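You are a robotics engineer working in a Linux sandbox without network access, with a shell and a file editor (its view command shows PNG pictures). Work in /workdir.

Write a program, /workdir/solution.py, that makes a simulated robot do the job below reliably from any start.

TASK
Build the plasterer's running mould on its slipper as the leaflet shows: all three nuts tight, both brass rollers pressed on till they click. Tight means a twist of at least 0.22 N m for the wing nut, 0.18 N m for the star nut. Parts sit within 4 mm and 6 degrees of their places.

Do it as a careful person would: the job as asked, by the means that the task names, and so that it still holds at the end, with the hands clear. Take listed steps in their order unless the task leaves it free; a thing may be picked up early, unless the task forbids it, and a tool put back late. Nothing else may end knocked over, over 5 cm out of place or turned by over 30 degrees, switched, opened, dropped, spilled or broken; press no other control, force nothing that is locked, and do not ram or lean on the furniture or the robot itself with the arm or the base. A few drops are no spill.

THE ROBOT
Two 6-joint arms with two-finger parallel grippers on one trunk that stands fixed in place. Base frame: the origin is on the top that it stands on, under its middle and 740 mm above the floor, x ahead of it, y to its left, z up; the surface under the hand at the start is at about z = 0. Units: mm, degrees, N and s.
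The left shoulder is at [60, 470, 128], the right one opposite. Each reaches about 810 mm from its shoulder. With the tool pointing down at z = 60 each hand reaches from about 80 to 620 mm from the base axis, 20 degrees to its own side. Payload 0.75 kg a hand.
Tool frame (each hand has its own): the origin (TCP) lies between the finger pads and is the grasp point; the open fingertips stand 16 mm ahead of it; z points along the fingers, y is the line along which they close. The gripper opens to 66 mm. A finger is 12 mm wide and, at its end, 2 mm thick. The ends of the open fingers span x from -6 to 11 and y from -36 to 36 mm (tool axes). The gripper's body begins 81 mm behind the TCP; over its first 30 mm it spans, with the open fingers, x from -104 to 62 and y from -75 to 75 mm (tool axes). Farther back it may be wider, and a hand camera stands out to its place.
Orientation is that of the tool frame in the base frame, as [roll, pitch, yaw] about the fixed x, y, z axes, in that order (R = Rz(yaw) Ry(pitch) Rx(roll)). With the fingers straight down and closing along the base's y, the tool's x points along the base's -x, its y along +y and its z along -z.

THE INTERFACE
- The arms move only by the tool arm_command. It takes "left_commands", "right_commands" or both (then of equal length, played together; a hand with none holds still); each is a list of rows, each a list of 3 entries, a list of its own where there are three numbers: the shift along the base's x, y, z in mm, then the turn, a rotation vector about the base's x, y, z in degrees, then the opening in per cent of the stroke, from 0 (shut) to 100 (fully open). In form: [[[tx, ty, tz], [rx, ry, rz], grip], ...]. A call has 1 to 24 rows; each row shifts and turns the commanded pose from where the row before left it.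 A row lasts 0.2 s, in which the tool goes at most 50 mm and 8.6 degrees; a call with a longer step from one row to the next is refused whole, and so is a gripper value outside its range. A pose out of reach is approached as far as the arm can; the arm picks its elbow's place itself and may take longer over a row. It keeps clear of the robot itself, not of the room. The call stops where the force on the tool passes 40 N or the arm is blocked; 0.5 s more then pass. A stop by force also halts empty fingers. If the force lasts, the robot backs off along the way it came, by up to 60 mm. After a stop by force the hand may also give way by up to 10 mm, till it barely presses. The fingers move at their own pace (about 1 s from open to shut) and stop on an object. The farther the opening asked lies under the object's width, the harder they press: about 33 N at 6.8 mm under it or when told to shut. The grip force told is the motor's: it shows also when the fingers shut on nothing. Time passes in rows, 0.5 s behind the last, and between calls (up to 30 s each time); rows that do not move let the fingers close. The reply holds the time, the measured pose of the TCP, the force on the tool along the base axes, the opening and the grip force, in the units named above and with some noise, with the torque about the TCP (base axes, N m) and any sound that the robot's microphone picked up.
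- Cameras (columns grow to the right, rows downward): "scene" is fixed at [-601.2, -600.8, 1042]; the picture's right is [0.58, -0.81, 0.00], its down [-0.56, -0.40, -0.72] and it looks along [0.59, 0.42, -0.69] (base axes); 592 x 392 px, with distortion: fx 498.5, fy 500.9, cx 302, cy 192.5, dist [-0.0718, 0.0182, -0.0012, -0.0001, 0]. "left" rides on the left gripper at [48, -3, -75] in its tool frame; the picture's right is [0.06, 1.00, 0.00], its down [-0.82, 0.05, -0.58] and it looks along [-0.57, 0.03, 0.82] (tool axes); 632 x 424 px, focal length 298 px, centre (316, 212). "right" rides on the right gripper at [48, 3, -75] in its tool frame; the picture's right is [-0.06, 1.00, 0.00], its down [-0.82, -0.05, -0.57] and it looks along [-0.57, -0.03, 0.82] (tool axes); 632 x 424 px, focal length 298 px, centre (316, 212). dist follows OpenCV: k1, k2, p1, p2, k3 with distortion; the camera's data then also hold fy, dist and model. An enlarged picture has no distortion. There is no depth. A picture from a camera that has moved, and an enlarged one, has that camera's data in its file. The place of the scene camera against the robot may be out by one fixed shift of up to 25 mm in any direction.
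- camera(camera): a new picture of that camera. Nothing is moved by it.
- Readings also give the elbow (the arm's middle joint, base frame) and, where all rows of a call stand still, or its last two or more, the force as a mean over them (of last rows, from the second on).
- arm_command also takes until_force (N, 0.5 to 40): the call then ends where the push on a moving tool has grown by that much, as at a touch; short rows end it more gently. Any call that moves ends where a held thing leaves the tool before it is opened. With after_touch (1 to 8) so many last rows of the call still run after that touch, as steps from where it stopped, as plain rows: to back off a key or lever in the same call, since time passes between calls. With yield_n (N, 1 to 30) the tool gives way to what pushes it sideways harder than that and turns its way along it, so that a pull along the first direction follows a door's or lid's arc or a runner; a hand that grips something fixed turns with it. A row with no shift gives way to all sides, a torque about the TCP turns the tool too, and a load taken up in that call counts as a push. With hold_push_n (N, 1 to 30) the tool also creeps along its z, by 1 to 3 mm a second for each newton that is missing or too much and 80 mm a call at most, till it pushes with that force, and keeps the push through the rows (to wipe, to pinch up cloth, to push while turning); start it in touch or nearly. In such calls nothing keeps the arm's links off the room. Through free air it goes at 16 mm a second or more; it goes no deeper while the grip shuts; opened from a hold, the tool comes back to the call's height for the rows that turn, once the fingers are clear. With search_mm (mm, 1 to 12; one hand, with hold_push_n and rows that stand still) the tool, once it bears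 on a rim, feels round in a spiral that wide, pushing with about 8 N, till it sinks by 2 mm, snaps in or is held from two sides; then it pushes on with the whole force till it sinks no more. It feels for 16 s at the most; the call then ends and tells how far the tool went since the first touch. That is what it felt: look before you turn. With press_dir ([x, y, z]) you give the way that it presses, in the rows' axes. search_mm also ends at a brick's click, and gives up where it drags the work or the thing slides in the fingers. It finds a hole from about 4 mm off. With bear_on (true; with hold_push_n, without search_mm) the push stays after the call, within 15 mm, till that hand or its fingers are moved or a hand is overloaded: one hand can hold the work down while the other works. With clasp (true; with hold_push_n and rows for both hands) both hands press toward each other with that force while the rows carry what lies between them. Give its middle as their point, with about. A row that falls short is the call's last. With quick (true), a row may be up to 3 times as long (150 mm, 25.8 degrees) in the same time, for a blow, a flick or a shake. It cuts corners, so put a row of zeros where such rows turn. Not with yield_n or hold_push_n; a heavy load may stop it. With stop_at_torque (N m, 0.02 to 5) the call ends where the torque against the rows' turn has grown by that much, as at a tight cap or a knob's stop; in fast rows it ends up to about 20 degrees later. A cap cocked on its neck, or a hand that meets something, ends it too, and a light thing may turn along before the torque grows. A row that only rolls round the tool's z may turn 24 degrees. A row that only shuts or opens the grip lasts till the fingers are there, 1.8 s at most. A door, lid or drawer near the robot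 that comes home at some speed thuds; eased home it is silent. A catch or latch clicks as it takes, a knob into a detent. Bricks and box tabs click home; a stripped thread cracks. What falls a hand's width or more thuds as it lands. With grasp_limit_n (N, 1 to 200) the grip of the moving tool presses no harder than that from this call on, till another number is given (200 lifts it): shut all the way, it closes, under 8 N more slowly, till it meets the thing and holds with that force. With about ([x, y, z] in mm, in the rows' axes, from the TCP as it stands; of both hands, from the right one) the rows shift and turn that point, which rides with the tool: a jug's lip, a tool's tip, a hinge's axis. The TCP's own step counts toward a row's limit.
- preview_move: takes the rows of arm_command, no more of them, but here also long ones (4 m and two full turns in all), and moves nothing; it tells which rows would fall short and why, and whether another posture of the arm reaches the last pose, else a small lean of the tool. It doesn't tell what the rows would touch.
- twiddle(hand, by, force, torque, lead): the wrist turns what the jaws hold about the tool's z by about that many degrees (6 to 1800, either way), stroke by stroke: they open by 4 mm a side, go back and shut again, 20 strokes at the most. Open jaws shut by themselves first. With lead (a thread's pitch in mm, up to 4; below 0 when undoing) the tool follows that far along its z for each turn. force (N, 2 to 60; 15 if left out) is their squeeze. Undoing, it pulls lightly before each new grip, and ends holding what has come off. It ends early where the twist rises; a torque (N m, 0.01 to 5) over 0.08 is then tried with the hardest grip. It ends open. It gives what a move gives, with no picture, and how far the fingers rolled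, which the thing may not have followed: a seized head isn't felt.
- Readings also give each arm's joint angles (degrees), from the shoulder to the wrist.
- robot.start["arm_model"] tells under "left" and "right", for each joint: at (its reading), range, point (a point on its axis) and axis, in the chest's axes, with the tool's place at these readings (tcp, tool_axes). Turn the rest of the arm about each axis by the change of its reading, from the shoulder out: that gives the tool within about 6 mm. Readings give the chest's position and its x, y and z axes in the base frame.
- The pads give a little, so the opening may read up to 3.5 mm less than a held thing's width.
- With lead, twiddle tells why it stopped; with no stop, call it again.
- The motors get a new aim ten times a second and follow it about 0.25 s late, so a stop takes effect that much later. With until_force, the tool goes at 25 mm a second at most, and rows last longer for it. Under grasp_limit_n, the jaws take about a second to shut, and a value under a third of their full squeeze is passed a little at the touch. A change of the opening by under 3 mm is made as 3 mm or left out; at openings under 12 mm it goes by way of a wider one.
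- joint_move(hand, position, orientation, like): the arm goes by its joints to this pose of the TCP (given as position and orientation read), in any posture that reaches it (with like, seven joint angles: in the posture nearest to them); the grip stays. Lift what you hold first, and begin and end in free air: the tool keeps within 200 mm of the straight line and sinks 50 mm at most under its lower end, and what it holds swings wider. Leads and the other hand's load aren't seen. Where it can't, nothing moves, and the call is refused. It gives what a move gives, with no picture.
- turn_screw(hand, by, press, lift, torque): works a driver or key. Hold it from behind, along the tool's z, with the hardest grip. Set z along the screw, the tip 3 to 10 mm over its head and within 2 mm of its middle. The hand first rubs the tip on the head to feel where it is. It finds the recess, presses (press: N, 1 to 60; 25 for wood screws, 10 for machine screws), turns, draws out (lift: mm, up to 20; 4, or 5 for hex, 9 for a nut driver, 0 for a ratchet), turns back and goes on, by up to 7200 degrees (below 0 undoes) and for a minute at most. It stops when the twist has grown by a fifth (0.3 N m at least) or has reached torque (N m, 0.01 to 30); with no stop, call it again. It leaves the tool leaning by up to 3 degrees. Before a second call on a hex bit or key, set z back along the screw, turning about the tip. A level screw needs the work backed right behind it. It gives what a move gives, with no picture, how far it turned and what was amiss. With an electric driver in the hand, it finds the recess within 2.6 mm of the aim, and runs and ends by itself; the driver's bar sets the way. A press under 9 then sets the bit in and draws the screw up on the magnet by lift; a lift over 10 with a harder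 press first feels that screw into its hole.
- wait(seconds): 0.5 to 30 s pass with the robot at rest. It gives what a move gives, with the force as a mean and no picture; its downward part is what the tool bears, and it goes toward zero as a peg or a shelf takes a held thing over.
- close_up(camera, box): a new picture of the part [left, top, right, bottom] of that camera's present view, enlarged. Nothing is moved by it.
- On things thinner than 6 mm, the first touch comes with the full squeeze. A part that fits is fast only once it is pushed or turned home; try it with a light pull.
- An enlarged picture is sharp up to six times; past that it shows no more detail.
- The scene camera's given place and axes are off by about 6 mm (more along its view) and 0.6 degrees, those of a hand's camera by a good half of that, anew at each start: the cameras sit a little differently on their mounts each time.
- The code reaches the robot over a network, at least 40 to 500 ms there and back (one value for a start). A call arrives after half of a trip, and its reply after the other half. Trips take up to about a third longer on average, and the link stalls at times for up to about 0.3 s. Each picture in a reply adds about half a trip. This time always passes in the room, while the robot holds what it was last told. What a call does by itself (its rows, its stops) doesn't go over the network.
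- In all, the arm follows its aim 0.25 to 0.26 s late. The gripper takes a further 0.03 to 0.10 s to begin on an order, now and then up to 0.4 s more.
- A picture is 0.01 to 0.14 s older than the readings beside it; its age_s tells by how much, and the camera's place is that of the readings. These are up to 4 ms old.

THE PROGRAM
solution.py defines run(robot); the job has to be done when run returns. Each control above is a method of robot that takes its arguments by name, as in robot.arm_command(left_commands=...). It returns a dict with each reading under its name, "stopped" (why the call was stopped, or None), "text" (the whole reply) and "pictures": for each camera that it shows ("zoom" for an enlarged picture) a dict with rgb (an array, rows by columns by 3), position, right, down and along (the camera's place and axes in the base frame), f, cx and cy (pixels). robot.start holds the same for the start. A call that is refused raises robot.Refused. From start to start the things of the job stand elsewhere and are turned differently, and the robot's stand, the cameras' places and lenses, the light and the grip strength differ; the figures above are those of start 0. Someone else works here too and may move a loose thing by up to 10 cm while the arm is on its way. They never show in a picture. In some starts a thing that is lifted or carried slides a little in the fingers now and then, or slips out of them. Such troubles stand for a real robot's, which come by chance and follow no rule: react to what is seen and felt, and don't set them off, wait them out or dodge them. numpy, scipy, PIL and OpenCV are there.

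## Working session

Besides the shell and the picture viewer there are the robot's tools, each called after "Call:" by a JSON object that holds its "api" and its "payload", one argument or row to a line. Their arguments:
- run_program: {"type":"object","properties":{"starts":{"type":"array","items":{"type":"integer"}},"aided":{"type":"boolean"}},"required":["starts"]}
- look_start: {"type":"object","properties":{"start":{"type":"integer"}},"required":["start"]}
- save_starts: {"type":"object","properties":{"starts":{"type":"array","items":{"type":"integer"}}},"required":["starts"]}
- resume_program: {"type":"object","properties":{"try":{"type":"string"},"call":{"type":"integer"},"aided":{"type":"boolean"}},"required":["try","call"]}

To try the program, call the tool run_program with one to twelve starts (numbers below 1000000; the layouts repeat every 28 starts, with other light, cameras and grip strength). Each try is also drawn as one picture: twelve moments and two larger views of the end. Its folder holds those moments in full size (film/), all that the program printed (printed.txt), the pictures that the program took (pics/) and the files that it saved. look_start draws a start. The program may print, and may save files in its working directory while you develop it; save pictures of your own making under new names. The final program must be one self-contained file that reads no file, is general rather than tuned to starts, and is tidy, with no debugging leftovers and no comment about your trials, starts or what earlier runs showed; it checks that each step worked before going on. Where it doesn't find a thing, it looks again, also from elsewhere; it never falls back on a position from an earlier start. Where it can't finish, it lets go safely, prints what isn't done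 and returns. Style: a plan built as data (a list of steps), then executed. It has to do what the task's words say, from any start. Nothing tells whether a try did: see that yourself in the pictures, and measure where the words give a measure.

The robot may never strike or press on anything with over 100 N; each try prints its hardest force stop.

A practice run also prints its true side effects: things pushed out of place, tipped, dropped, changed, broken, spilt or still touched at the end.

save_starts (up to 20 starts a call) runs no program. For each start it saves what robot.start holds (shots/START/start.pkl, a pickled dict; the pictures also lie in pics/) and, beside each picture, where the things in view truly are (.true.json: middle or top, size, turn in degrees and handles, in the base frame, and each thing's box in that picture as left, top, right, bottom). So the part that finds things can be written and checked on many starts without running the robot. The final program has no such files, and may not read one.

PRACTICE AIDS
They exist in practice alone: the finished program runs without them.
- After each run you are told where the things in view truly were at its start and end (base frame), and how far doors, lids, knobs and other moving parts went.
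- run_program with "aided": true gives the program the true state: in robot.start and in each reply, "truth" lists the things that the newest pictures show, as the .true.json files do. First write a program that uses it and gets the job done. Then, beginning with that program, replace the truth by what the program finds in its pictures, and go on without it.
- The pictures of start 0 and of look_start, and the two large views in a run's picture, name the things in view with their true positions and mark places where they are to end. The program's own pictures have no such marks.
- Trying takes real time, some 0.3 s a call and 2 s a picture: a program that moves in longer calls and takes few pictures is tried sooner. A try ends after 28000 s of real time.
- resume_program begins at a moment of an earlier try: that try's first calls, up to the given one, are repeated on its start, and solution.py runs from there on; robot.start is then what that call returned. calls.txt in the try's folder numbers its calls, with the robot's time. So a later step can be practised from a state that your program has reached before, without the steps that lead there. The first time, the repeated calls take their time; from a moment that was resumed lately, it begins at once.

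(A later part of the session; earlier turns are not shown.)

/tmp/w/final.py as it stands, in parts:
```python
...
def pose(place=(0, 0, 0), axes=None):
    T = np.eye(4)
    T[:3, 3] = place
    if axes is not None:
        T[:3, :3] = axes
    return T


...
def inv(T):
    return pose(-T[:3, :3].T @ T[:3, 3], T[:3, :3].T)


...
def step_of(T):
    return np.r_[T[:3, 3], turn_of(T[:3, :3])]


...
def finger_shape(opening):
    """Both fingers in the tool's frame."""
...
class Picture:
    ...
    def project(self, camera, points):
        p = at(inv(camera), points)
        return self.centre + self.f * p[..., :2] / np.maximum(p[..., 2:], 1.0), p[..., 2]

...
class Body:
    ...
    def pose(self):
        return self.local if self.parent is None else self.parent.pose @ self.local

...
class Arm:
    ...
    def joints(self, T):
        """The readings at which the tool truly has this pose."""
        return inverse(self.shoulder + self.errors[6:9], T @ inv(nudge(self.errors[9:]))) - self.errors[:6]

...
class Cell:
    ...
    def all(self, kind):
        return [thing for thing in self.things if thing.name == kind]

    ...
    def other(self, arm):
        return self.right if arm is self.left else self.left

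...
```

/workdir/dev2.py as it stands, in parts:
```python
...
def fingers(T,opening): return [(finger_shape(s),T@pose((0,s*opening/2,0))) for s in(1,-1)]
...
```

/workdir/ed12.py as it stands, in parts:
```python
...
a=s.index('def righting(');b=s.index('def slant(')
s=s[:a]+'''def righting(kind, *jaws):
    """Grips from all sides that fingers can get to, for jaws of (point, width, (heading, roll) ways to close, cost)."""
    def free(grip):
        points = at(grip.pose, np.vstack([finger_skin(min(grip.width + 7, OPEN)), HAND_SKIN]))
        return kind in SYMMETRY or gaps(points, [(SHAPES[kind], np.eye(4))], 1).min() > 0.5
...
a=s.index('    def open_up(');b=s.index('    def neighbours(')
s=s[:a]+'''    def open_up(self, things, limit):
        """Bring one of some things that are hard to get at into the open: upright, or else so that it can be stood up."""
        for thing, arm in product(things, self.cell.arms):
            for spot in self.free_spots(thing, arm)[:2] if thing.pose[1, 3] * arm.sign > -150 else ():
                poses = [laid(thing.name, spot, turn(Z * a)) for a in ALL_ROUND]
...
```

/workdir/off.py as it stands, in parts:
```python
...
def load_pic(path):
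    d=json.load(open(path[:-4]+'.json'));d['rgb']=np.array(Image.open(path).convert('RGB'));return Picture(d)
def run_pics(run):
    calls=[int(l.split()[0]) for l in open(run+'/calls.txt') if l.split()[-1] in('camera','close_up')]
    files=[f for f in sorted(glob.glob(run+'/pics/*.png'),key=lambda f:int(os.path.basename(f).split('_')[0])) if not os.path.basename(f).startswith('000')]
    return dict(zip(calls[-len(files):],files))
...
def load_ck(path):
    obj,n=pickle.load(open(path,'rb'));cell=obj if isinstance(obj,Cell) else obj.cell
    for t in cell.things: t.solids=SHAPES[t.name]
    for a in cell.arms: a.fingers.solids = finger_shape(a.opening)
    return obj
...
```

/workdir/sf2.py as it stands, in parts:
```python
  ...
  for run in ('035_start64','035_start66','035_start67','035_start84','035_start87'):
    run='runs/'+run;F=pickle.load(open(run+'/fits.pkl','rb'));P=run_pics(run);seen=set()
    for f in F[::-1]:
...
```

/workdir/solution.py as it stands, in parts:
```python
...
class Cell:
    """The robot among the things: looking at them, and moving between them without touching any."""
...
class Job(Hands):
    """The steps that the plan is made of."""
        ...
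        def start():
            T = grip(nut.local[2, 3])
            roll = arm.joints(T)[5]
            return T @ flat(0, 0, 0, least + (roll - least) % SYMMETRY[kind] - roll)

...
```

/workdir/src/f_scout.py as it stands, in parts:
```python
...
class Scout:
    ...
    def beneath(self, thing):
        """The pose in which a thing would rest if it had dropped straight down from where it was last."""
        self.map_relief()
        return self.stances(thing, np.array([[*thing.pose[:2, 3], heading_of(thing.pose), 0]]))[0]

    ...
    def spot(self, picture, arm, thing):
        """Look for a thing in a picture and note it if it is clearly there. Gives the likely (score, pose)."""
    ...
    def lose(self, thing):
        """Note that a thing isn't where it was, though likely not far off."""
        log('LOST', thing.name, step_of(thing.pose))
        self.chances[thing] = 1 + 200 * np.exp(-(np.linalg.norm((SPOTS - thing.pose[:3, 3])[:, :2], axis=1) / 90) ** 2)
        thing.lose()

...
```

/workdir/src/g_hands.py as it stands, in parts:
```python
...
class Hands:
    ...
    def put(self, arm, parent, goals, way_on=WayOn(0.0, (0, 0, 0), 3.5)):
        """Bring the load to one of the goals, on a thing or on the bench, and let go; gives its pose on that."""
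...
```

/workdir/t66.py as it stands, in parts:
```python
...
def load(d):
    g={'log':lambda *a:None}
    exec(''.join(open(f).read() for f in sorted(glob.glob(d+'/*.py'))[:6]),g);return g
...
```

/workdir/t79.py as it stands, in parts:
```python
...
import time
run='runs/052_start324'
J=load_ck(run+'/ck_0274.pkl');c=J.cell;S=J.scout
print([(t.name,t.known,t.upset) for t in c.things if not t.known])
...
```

```bash
cd /workdir && cat src/f_cell.py; sed -n 1,110p src/e_arm.py
```

```text
# ---------------------------------------------------------------- the work cell

SHAPES = {"slipper": slipper_shape(), "stock": stock_shape(), "template": template_shape(), "brace": brace_shape(),
          "washer": washer_shape(), "wing nut": wing_shape(), "star nut": star_shape(), "roller": roller_shape(),
          "tray": tray_shape(), "socket": socket_shape(), "hanger": hanger_shape(), "leaflet": leaflet_shape()}
SKINS = {kind: skin(solids, 30 if kind == "leaflet" else 7) for kind, solids in SHAPES.items()}
PAIRED = ("brace", "washer", "wing nut", "roller")
LOOSE = PAIRED + ("star nut",)
SIZE_ERROR = 0.4
NUDGED, SHOVED = (3, 3, 0.3, 0.3, 0.3, 4), (6, 6, 0.3, 0.3, 0.3, 5)
EXTENTS = {kind: np.median(np.ptp(points, axis=0)) for kind, points in SKINS.items()}
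BOUNDS_AHEAD, BOUNDS_ASIDE, ELBOW_ASIDE = 616.0, 646.0, 621.0
TRUNK = (trunk_shape(), np.eye(4))


class Cell:
    """The robot among the things: looking at them, and moving between them without touching any."""

    def __init__(self, robot):
        self.robot, self.belief, self.rng = robot, Belief(), np.random.default_rng(0)
        self.left, self.right = self.arms = Arm(self, "left"), Arm(self, "right")
        self.things = [Body(self.belief, kind, solids) for kind, solids in SHAPES.items()
                       for _ in range(2 if kind in PAIRED else 1)]
        for arm in self.arms:
            self.fit(arm.view, arm, arm.fingers)

    def all(self, kind):
        return [thing for thing in self.things if thing.name == kind]

    def one(self, kind):
        return self.all(kind)[0]

    def other(self, arm):
        return self.right if arm is self.left else self.left

    def call(self, control, **arguments):
        reply = getattr(self.robot, control)(**arguments)
        for arm in self.arms:
            arm.note(reading(reply, arm.side), reply[arm.side + "_opening"])
        return reply

    def around(self, arm, *skip):
        """The shapes of all that is in an arm's way."""
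        return ([thing.shape for thing in self.things if thing.known and thing not in skip]
                + self.other(arm).shapes() + [TRUNK])

    def landmarks(self, thing):
        """The larger things near a thing, which show where a camera is."""
        return [body for body in self.things if body.name in ("slipper", "tray", "stock", "brace")
                and body is not thing and body.known and not isinstance(body.parent, Arm)
                and norm(body.pose[:3, 3] - thing.pose[:3, 3]) < 200]

    def at_hand(self, arm):
        """The loose parts that a hand may have touched."""
        return [thing for thing in self.things if thing.name in LOOSE and thing.known
                and thing.parent is None and norm((thing.pose - arm.pose)[:3, 3]) < 150]

    # ---- looking

    def backdrop(self, arm, thing):
        """All else that an arm's camera sees besides a thing."""
        return self.around(arm, thing) + ([] if thing is arm.fingers else [arm.fingers.shape])

    def measure(self, picture, arm, thing, slack=0.0, hint=0.0, more=()):
        """Match a thing, and more solids with it, in a picture.
        A slack is covariance that widens the search, a hint is information that narrows it."""
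        sight = at(inv(thing.pose), arm.camera.pose[:3, 3]) * SIZE_ERROR / EXTENTS.get(thing.name, 400)
        spread = self.belief.spread(thing, arm.camera) + slack
        spread[:3, :3] += np.outer(sight, sight)
        narrowed = np.linalg.inv(np.linalg.inv(spread) + hint)
        body = thing.solids + list(more), thing.pose
        return match(picture, arm.camera.pose, body, self.backdrop(arm, thing), narrowed, self.rng), spread

    def fit(self, picture, arm, thing, slack=None):
        """Learn a thing's pose from a picture. True if it is seen, False if it is missed, None if it is out of sight.
        With a slack it is also looked for that much farther off.
        A load shows the same each time, so it is learnt only twice."""
        found, spread = self.measure(picture, arm, thing)
        if found is None or found.count < 15:
            return None
        surprise = found.step @ np.linalg.solve(spread, found.step)
        least = 0.53 if thing.name == "star nut" else 0.6
        good = found.quality >= least and surprise < min(6 + found.count / 8, 20)
        if thing.name == "slipper" and found.quality < 0.5 and found.count > 60 and thing is not arm.load:
            slack, least = SHOVED, 0.7
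        if slack is not None and (not good or found.quality < 0.8):
            frame = arm.pivot() if thing is arm.load else pose(thing.pose[:3, 3])
            wider, wide = self.measure(picture, arm, thing, thing.doubt(slack, frame))
            if (wider is not None and wider.count >= 15 and wider.quality >= least
                    and wider.quality * wider.count > (1.15 if good else 0.9) * found.quality * found.count):
                thing.loosen(slack, frame)
                found, spread, good = wider, wide, True
        if good and (thing is not arm.load or thing.looks < 2):
            self.belief.learn(thing, arm.camera, spread, found)
            thing.looks += 1
        return good

    def frame(self, arm, points):
        """The box of a hand camera's view round some points; None where enlarging would gain little."""
        p = at(inv(arm.camera.pose), points)
        size = arm.view.size.astype(float)
        pixels = arm.view.project(arm.camera.pose, points)[0]
        share = max((np.ptp(pixels, axis=0) / size).max() * 1.25, arm.view.f / np.median(p[:, 2]) / 5.5, 1 / 6)
        if share > 0.8 or p[:, 2].min() < 20:
            return None
        middle = np.clip((pixels.min(0) + pixels.max(0)) / 2, size * share / 2, size * (1 - share / 2))
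        return [int(v) for v in np.r_[middle - size * share / 2, middle + size * share / 2]]

    def look(self, arm, things, points=None, slacks={}):
        """Take a picture, enlarged round any points given, and fit the things in it: sure and plain ones first."""
        picture = arm.snap(None if points is None else self.frame(arm, points))

        def rank(thing):
            edges = Outline(picture, arm.camera.pose, thing.shape, self.backdrop(arm, thing), 12)
            return thing in slacks, -len(edges.points)

        things = sorted((thing for thing in things if thing.known), key=rank)
        return {thing: self.fit(picture, arm, thing, slacks.get(thing)) for thing in things}

    # ---- keeping clear

    def room(self, arm, path, obstacles, opening=None, load=None, within=25.0, floor=0.0):
        """The least gaps that an arm keeps along joint readings: of fingers and load, of the rest, and to its zones."""
        opening = arm.opening if opening is None else opening
        tips = np.vstack([finger_skin(opening)] + ([] if load is None else [load]))
        poses = [arm.links(q) for q in path]
        groups = (np.vstack([at(p[0], tips) for p in poses]),
                  np.vstack([at(p[0], HAND_SKIN) for p in poses] + [at(p[1], LINK_SKIN) for p in poses]))
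        fingers, rest = (min(gaps(points, obstacles, within).min(), points[:, 2].min() - floor) for points in groups)
        swing, lift = np.radians(np.array(path)[:, :2].T)
        elbow = arm.shoulder[1] + UPPER_ARM[2] * np.sin(lift) * np.sin(swing)
        walls = min(BOUNDS_AHEAD - groups[1][:, 0].max(), BOUNDS_ASIDE - np.abs(groups[1][:, 1]).max(),
                    ELBOW_ASIDE - np.abs(elbow).max())
        return np.array([fingers, min(rest, walls), 9 + min(arm.spare(q, opening) for q in path)])

    def sweep(self, arm, a, b):
        count = int(np.abs((b - a) * (9, 9, 6, 5, 5, 2)).sum() / 14) + 2
        return np.linspace(a, b, count)

    def raised(self, arm, q):
        """Ways of getting higher from a posture: straight up, or by the shoulder alone."""
        T, ways = arm.chain(q)[0], [(0.0, q)]
        for rise in (25, 50, 80, 115, 155, 200, 260):
            up = arm.joints(moved(T, Z * rise))
            if joint_room(up) > -0.1 and np.abs(up - q).max() < 75:
                ways.append((rise, up))
            swung = q - np.eye(6)[1] * np.degrees(rise / max(norm(T[:2, 3] - arm.shoulder[:2]), 200))
            if joint_room(swung) > -0.1:
                ways.append((1.3 * rise + 10, swung))
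        return ways

    def route(self, arm, goal):
        """Joint readings that lead to the goal clear of everything, as low as can be; None if there are none."""
        obstacles = self.around(arm, arm.load)
        load = None if arm.load is None else at(arm.load.local, SKINS[arm.load.name])
        start = np.clip(arm.q, JOINT_LOW, JOINT_HIGH)
        wanted = np.array([14.0, 16.0, 20.0])
        ends = [np.minimum(self.room(arm, [q], obstacles, load=load) - 1.5, wanted) for q in (start, goal)]
        known = {}

        def clear(a, b, least):
            key = (a.tobytes(), b.tobytes(), least.tobytes())
            if key not in known:
                steps = self.sweep(arm, a, b)
                known[key] = all((self.room(arm, steps[k::4], obstacles, load=load, within=16) >= least).all()
                                 for k in (2, 0, 1, 3) if len(steps) > k)
            return known[key]

        pairs = sorted(((ra + rb, a, b) for ra, a in self.raised(arm, start) for rb, b in self.raised(arm, goal)),
                       key=first)
        for margin in (wanted, 0.4 * wanted):
            for _, a, b in pairs:
                leaving, arriving = np.minimum(ends, margin)
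                least = np.minimum(leaving if a is start else margin, arriving if b is goal else margin)
                if norm((b - a) * (9, 9, 6, 5, 5, 2)) > 90:
                    least = np.maximum(least, 0.6 * margin)
                if clear(start, a, leaving) and clear(b, goal, arriving) and clear(a, b, least):
                    return [a, b, goal]
        for _ in range(150):
            _, a, b = pairs[self.rng.integers(len(pairs))]
            detour = self.rng.normal(size=6) * (15, 15, 20, 25, 25, 25) - (0, 12, 0, 0, 0, 0)
            via = np.clip((a + b) / 2 + detour, JOINT_LOW, JOINT_HIGH)
            least = np.minimum(0.5 * wanted, np.minimum(*ends))
            if all(clear(p, q, least) for p, q in ((start, a), (b, goal), (a, via), (via, b))):
                return [a, via, b, goal]
        return None

    def travel(self, arm, T):
        goal = np.clip(arm.joints(T), JOINT_LOW, JOINT_HIGH)
        path = self.route(arm, goal)
        if path is None and not self.parked(self.other(arm)):
            self.park(self.other(arm))
            path = self.route(arm, goal)
        if path is None:
            raise Trouble("the %s arm has no clear way" % arm.side)
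        reply = arm.follow(path)
        if reply["stopped"] or norm(arm.pose[:3, 3] - T[:3, 3]) > 25:
            raise Trouble("the %s arm was held up on its way" % arm.side, *self.at_hand(arm))

    def home(self, arm):
        return pose((330, 400 * arm.sign, 300), downward(-30 * arm.sign))

    def parked(self, arm):
        return norm(arm.pose[:3, 3] - self.home(arm)[:3, 3]) < 40

    def park(self, arm):
        if not self.parked(arm):
            path = self.route(arm, arm.joints(self.home(arm)))
            if path is None:
                raise Trouble("the %s arm can't get out of the way" % arm.side)
            arm.follow(path)

    def reaches(self, arm, T, margin=1.5):
        """Whether the robot itself, coming from the open, finds a pose clear of its own body with a margin to spare."""
        q = arm.joints(T)
        if arm.spare(q, arm.opening) > 16.5 + margin:
            return True
        sag, play = give(q)
        aim = q + sag + play * np.sign(q - arm.joints(moved(T, Z * 5)))
        via = np.r_[arm.joints(self.home(arm))[:3], (arm.aim + aim)[3:] / 2]
        back = np.clip(arm.joints(moved(T @ pose(-Z * 30), Z * 15)), JOINT_LOW, JOINT_HIGH)
        path = (*np.linspace(arm.aim, via, 3), *np.linspace(via, back, 4)[1:], aim)
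        poses = [forward(arm.shoulder, joints)[0] for joints in path]
        poses[-1] = moved(poses[-1], arm.inwards(poses[-1]) * margin)
        rows = [[shift.tolist(), spin.tolist(), 100.0] for shift, spin in shifts_and_turns(poses)]
        return str(len(rows)) not in self.robot.preview_move(**{arm.side + "_commands": rows})["text"].split("(")[0]

    def viewpoints(self, arm, points, distance, slopes=(25, 40, 55, 70, 85), liking=lambda ray: 0.0):
        """Tool poses from which a hand's camera sees some points, the best first."""
        points = np.atleast_2d(points)
        middle, obstacles, rated = points.mean(0), self.around(arm, arm.load), []
        for heading in range(0, 360, 15):
            for slope in slopes:
                ray = turn(Z * heading) @ turn(Y * slope) @ X
                for far in (distance, 1.3 * distance):
                    for axes, cost in ((downward(heading, slope - 55), 0.0),
                                       (downward(heading + 180, 125 - slope), 0.3)):
                        T = pose(middle - far * ray - axes @ arm.camera.local[:3, 3], axes)
                        q = arm.joints(T)
                        if joint_room(q) > 1 and q[2] > 30 and T[2, 3] > 35:
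                            cost += far / distance + np.abs(q - arm.q).max() / 300 + abs(q[3]) / 150 - liking(ray)
                            rated.append((cost, len(rated), T, q))
        best = []
        for cost, _, T, q in sorted(rated)[:90]:
            eye = at(T, arm.camera.local[:3, 3])
            depth = cast(obstacles + [(arm.fingers.solids, T)], eye, unit(points - eye))[0]
            hidden = (depth < np.linalg.norm(points - eye, axis=1) - 14).mean()
            if hidden < 0.7 and self.room(arm, [q], obstacles).min() >= 20:
                best.append((cost + 4 * hidden, len(best), T))
            if len(best) >= 12:
                break
        return [T for _, _, T in sorted(best)]

    def go_and_see(self, arm, points, distance, **wishes):
        for T in self.viewpoints(arm, points, distance, **wishes)[:4]:
            if self.route(arm, arm.joints(T)) is not None and self.reaches(arm, T):
                self.travel(arm, T)
                arm.pause(2)
                return True
        return False


# ---------------------------------------------------------------- an arm

class Trouble(Exception):
    """A step didn't go as planned; the things named with it have to be found anew."""

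    def __init__(self, text, *lost):
        super().__init__(text)
        self.lost = lost


OPEN = 66.1
PADS, FINGERTIPS = np.array([3.15, 0.0, 10.5]), np.array([3.15, 0.0, 15.5])
JOINT_ERROR = (1.0, 1.0, 1.0, 2.5, 2.5, 2.5)
BASE_ERROR = (4.0, 3.0, 1.5)
DRIFT = np.array([0.8, 0.8, 0.8, 0.2, 0.2, 0.2])
STIFFNESS = np.array([43.0, 265.0, 227.0, 10.4, 37.0, 10.4])
MOUNT_ERROR = (3.5, 3.5, 3.5, 0.35, 0.35, 0.35)
HAND_SKIN, LINK_SKIN = np.vstack([skin(HAND, 12)] + [solid.corners for solid in HAND[1:3]]), skin(LINK, 24)
FINGER_SKIN = np.vstack([skin(finger_shape(8)[0::4], 4.5), skin(finger_shape(8), 10)])


def finger_skin(opening):
    return FINGER_SKIN + np.outer(np.sign(FINGER_SKIN[:, 1]), Y) * (opening - 8) / 2


def give(q):
    """How far each joint's aim lies off its reading by gravity, and how much more either way by friction."""
    forearm = np.sin(np.radians(q[1] + q[2]))
    sag = -np.array([0, 0.97 * np.sin(np.radians(q[1] + 31)) + 0.33 * forearm, 0.39 * forearm, 0, 0, 0])
    return sag, np.array([0.16, 0.11 + 0.64 * abs(sag[1]), 0.48, 0.13, 0.19, 0.14])


def shifts_and_turns(poses):
    """The base-frame steps that lead through some poses."""
    return [(B[:3, 3] - A[:3, 3], turn_of(B[:3, :3] @ A[:3, :3].T)) for A, B in zip(poses, poses[1:])]


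def reading(reply, side):
    axes = Rotation.from_euler("xyz", reply[side + "_orientation"], degrees=True).as_matrix()
    return pose(reply[side + "_position"], axes)


class Arm:
    """An arm: where it truly is for its readings, and how to get it somewhere in spite of its friction."""

    def __init__(self, cell, side):
        self.cell, self.side, self.belief = cell, side, cell.belief
        self.sign = 1 if side == "left" else -1
        self.shoulder = np.array([60.0, 470.0 * self.sign, 128.0])
        self.zones = ((np.r_[self.shoulder[:2], 47], 109), (47 * Z, 57))
        self.errors = np.zeros(15)
        self.slots = self.belief.enrol(self, np.r_[JOINT_ERROR, BASE_ERROR, DRIFT])
        start = cell.robot.start
        self.read = reading(start, side)
        self.q = inverse(self.shoulder, self.read)
        self.aim = inverse(self.shoulder, pose(self.read[:3, 3] + 5 * Z, downward(0)))
        self.doubt = np.full(6, 0.05)
        self.opening = self.grip = OPEN
        self.load, self.clamp, self.short = None, 0.0, False
        self.fingers = Body(self.belief, "fingers", finger_shape(OPEN))
        self.fingers.put(self, self.pose, np.zeros(6))
        self.view = Picture(start["pictures"][side])
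        self.mount = inv(self.read) @ self.view.told
        self.camera = Body(self.belief, "camera", [])
        self.camera.put(self, self.pose @ self.mount, MOUNT_ERROR)

    def chain(self, q):
        T, points, axes = forward(self.shoulder + self.errors[6:9], q + self.errors[:6])
        return T @ nudge(self.errors[9:]), points, axes

    @property
    def pose(self):
        return self.chain(self.q)[0]

    def joints(self, T):
        """The readings at which the tool truly has this pose."""
        return inverse(self.shoulder + self.errors[6:9], T @ inv(nudge(self.errors[9:]))) - self.errors[:6]

    def rows(self):
        T, points, axes = self.chain(self.q)
        rows = np.zeros((6, len(self.belief.cov)))
        rows[:, self.slots] = np.c_[np.radians(np.c_[np.cross(points, axes), axes].T), np.eye(6)[:, :3], twists(T)]
        return rows

    def correct(self, step):
        self.errors += step

    def links(self, q):
        """The poses of the tool, the forearm and the upper arm."""
        T, points, axes = self.chain(q)
        poses = [T]
        for a, b in ((points[2], points[3]), (points[1], points[2])):
            poses.append(pose(a, np.c_[unit(b - a), axes[1], np.cross(unit(b - a), axes[1])]))
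        return poses

    def spare(self, q, opening):
        """How far the hand stays outside the zones that the robot keeps clear round its own shoulder and trunk."""
        T, spare = forward(self.shoulder, q)[0], 100.0
        for middle, radius in self.zones:
            if norm(T[:2, 3] - middle[:2]) < radius + 220:
                x, y, z = (at(T, np.vstack([finger_skin(opening), HAND_SKIN])) - middle).T
                spare = min(spare, float(np.sqrt((x ** 2 + y ** 2 + (1.33 * z.clip(0)) ** 2).min()) - radius))
        return spare

    def inwards(self, T):
        """The level direction from a pose to the nearer of those zones."""
        middle, _ = min(self.zones, key=lambda zone: norm(zone[0][:2] - T[:2, 3]) - zone[1])
        return unit((middle - T[:3, 3]) * (1, 1, 0))
```

```bash
cd /workdir && cat > t80.py <<'E'
exec(open('off.py').read())
import time
run='runs/052_start324'
J=load_ck(run+'/ck_0274.pkl');c=J.cell;S=J.scout
F=pickle.load(open(run+'/fits.pkl','rb'))
w=[t for t in c.all('washer') if t not in J.fitted.values()][0]
w.put(None,pose((254.18,-16.88,160.64)),(1,1,1,1,1,1));S.lose(w);w.upset=True
print('beneath',step_of(S.beneath(w)))
P=run_pics(run);keys=[k for k in P if 356<k<420]
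def log(*a):
    if 'FOUND' in a[0] or (a[0].strip()=='spot' and a[5][2]>100): print(*a)
for k in keys[:14]:
    fs=[f for f in F if f['pic']==k]
    if not fs: continue
    f=fs[-1];arm=getattr(c,f['side']);arm.q=arm.joints(f['tool']);arm.opening=f['opening'];arm.fingers.solids=finger_shape(arm.opening)
    arm.camera.local=inv(arm.pose)@f['cam'];o=c.other(arm);o.q=o.joints(f['arm2'][1][0])
    pic=load_pic(P[k]);t0=time.time();S.spot(pic,arm,w);print(k,P[k][-12:],w.known,'%.1f'%(time.time()-t0),pic.project(arm.camera.pose,np.array([257,-12,147.]))[0])
    if w.known: w.put(None,pose((254.18,-16.88,160.64)),(1,1,1,1,1,1));w.lose()
E
timeout 200 python3 t80.py
```

```text
LOST washer [254.18 -16.88 160.64   0.     0.     0.  ]
beneath [254.18 -16.88 146.47   0.     0.     0.  ]
   spot washer lie 0 5 [254.18 -16.88 160.64   0.     0.     0.  ] q 0.95 n 16 [ 5.08 -8.41 -4.78  0.72 -0.99 -0.  ]
   spot washer lie 0 5 [254.18 -16.88 146.47   0.     0.     0.  ] q 0.93 n 17 [3.84 1.5  1.39 2.55 0.36 0.  ]
   spot washer lie 0 0 [235.75  -2.19 146.51   0.     0.   -59.83] q 0.64 n 15 [-14.99   8.58   1.95  -0.01   0.01   0.  ]
   spot washer lie 0 5 [235.75  -2.19 146.51   0.     0.   -59.83] q 1.00 n 20 [ -3.19   1.26  -2.71 -18.45 -32.37  -0.  ]
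363 03_right.png False 1.3 [266.99 335.96]
   spot washer lie 0 5 [254.18 -16.88 160.64   0.     0.     0.  ] None None
   spot washer lie 0 5 [254.18 -16.88 146.47   0.     0.     0.  ] None None
364 404_zoom.png False 0.3 [-462.26  885.07]
   spot washer lie 0 5 [254.18 -16.88 160.64   0.     0.     0.  ] None None
   spot washer lie 0 5 [254.18 -16.88 146.47   0.     0.     0.  ] None None
365 405_zoom.png False 6.9 [360.43 676.54]
   spot washer lie 0 5 [254.18 -16.88 160.64   0.     0.     0.  ] None None
   spot washer lie 0 5 [254.18 -16.88 146.47   0.     0.     0.  ] None None
366 406_zoom.png False 5.4 [271.43 758.12]
   spot washer lie 0 5 [254.18 -16.88 160.64   0.     0.     0.  ] q 1.00 n 15 [ 0.69 11.08 -6.87  2.42  0.12  0.  ]
   spot washer lie 0 5 [254.18 -16.88 146.47   0.     0.     0.  ] q 1.00 n 15 [ 2.94  2.71  0.14  1.32 -1.14  0.  ]
   spot washer lie 0 0 [260.78  -8.9  146.39   0.     0.   -34.17] q 1.00 n 16 [ 0.58 -6.61 -0.21  0.01  0.01 -0.  ]
   spot washer lie 0 5 [260.78  -8.9  146.39   0.     0.   -34.17] q 0.98 n 15 [-0.7  -5.32  1.41  0.29  1.2  -0.  ]
371 411_left.png False 1.3 [237.62 231.71]
   spot washer lie 0 5 [254.18 -16.88 160.64   0.     0.     0.  ] None None
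   spot washer lie 0 5 [254.18 -16.88 146.47   0.     0.     0.  ] None None
372 412_zoom.png False 1.8 [1270.13  344.53]
   spot washer lie 0 5 [254.18 -16.88 160.64   0.     0.     0.  ] None None
   spot washer lie 0 5 [254.18 -16.88 146.47   0.     0.     0.  ] None None
373 413_zoom.png False 2.7 [107.56 645.33]
   spot washer lie 0 5 [254.18 -16.88 160.64   0.     0.     0.  ] None None
   spot washer lie 0 5 [254.18 -16.88 146.47   0.     0.     0.  ] None None
374 414_zoom.png False 0.3 [-980.5   732.28]
   spot washer lie 0 5 [254.18 -16.88 160.64   0.     0.     0.  ] None None
   spot washer lie 0 5 [254.18 -16.88 146.47   0.     0.     0.  ] None None
377 418_left.png False 1.3 [456.45 222.4 ]
   spot washer lie 0 5 [254.18 -16.88 160.64   0.     0.     0.  ] None None
   spot washer lie 0 5 [254.18 -16.88 146.47   0.     0.     0.  ] None None
378 419_zoom.png False 0.9 [1081.41 -367.83]
   spot washer lie 0 5 [254.18 -16.88 160.64   0.     0.     0.  ] None None
   spot washer lie 0 5 [254.18 -16.88 146.47   0.     0.     0.  ] None None
379 420_zoom.png False 6.5 [349.74 494.93]
   spot washer lie 0 5 [254.18 -16.88 160.64   0.     0.     0.  ] None None
   spot washer lie 0 5 [254.18 -16.88 146.47   0.     0.     0.  ] None None
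380 421_zoom.png False 0.7 [588.19 492.73]
   spot washer lie 0 5 [254.18 -16.88 160.64   0.     0.     0.  ] q 0.95 n 22 [ 1.14 -3.04 -4.27 -2.23 -1.7   0.01]
   spot washer lie 0 5 [254.18 -16.88 146.47   0.     0.     0.  ] q 0.94 n 20 [ 2.65  0.62  3.62 -5.26 -2.62  0.  ]
384 25_right.png False 2.2 [298.97 169.21]
   spot washer lie 0 5 [255.78 -18.69 153.02  -5.03   0.92  -0.  ] q 0.87 n 33 [ 0.07  0.27 -0.42 -0.1   0.2   0.02]
   spot washer lie 0 5 [256.04 -17.87 151.56  -4.7    1.39   0.01] q 0.87 n 33 [-0.15 -0.51  0.71 -0.29 -0.22 -0.02]
   spot washer lie 0 0 [273.76 -50.37 101.46   0.     0.    64.81] q 0.23 n 56 [ 0.05 -6.3   1.29  0.   -0.    0.01]
   spot washer lie 0 5 [273.76 -50.37 101.46   0.     0.    64.81] q 0.29 n 56 [-5.94 -8.18  1.31 -1.4  -2.73  0.  ]
   spot washer lie 0 0 [274.11 -33.99 116.57   0.     0.   112.03] q 0.27 n 52 [-1.25 -3.37  1.72 -0.   -0.01  0.  ]
   spot washer lie 0 5 [274.11 -33.99 116.57   0.     0.   112.03] q 0.21 n 57 [-9.69  2.58  5.8  -3.3  -0.95 -0.  ]
   spot washer lie 0 0 [257.54 -14.4  146.42   0.     0.    22.86] q 0.88 n 35 [-2.1  -1.98  5.14  0.01 -0.03 -0.02]
   spot washer lie 0 5 [256.1  -17.87 151.76  -3.96   1.52  22.86] q 0.89 n 35 [-0.35 -0.36  0.6  -0.46  0.36 -0.01]
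   FOUND washer [257.44 -14.54 146.42   0.    -0.    22.85]
385 426_zoom.png True 8.2 [441.6  404.26]
```

```bash
cd /workdir && python3 fin.py && cp -r src old/src_053 && cp solution.py old/solution_053.py && grep -n "log(\|open(\|pickle\|import\|#" solution.py | head -60; head -30 solution.py; python3 - <<'E'
import pickle,importlib.util,sys
spec=importlib.util.spec_from_file_location('s','/workdir/solution.py');m=importlib.util.module_from_spec(spec);spec.loader.exec_module(m)
class Rb: start=pickle.load(open('/workdir/shots/0/start.pkl','rb'))
j=m.Job(m.Cell(Rb));print('ok',len(m.PLAN))
E
```

```text
long [] lines 2540
9:from collections import namedtuple
10:from itertools import groupby, product
11:from operator import itemgetter
13:import cv2
14:import numpy as np
15:from scipy.linalg import block_diag
16:from scipy.spatial.transform import Rotation
22:# ---------------------------------------------------------------- geometry
118:# ---------------------------------------------------------------- the arms' kinematics
157:# ---------------------------------------------------------------- the things' shapes
333:# The gripper's body, the camera, the bracket opposite to that, and the wrist.
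381:# ---------------------------------------------------------------- seeing
479:# Typical log(red / green), log(blue / green) and log brightness of each stuff.
487:    logs = np.log(rgb + 8.0)
488:    return np.stack([logs[..., 0] - logs[..., 1], logs[..., 2] - logs[..., 1], np.log(rgb.mean(-1) + 12.0)], -1)
609:# ---------------------------------------------------------------- what is known
705:# ---------------------------------------------------------------- an arm
941:# ---------------------------------------------------------------- the work cell
998:    # ---- looking
1060:    # ---- keeping clear
1203:# ---------------------------------------------------------------- finding things
1205:# Mean and scatter of the tints by which stuffs are told apart at first sight, and the stuffs that look alike.
1218:# The turns from upright with which things come to rest after a fall.
1224:# Poses of the left hand, above all things, to look round from: x, y, z, heading and lean. The right one's mirror them.
1604:# ---------------------------------------------------------------- grips
1608:# A part starts to go onto its pin or into its hole at the height of entry, with the point that is its mouth.
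1757:# ---------------------------------------------------------------- taking and putting
2127:# ---------------------------------------------------------------- the job
2310:    # ---- the steps
2450:    # ---- when a step fails
"""Builds the plasterer's running mould on its slipper.

The hand cameras find the things by matching their known shapes to the edges in the pictures. One estimate holds the
things' poses together with the errors of the arms and the cameras, and every look improves it. PLAN, at the end, lists
the steps. Each step checks its result; after a trouble the things concerned are found anew and it is tried again.

Poses are 4 x 4 matrices in the base frame; units are mm, degrees, N and N m.
"""
from collections import namedtuple
from itertools import groupby, product
from operator import itemgetter

import cv2
import numpy as np
from scipy.linalg import block_diag
from scipy.spatial.transform import Rotation

X, Y, Z = np.eye(3)
first = itemgetter(0)


# ---------------------------------------------------------------- geometry

def turn(vector):
    """Rotation matrix of a rotation vector in degrees."""
    return cv2.Rodrigues(np.radians(np.array(vector, float)))[0]


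def turns(vectors):
    """Many rotations at once, of rotation vectors in degrees."""
ok 20
```

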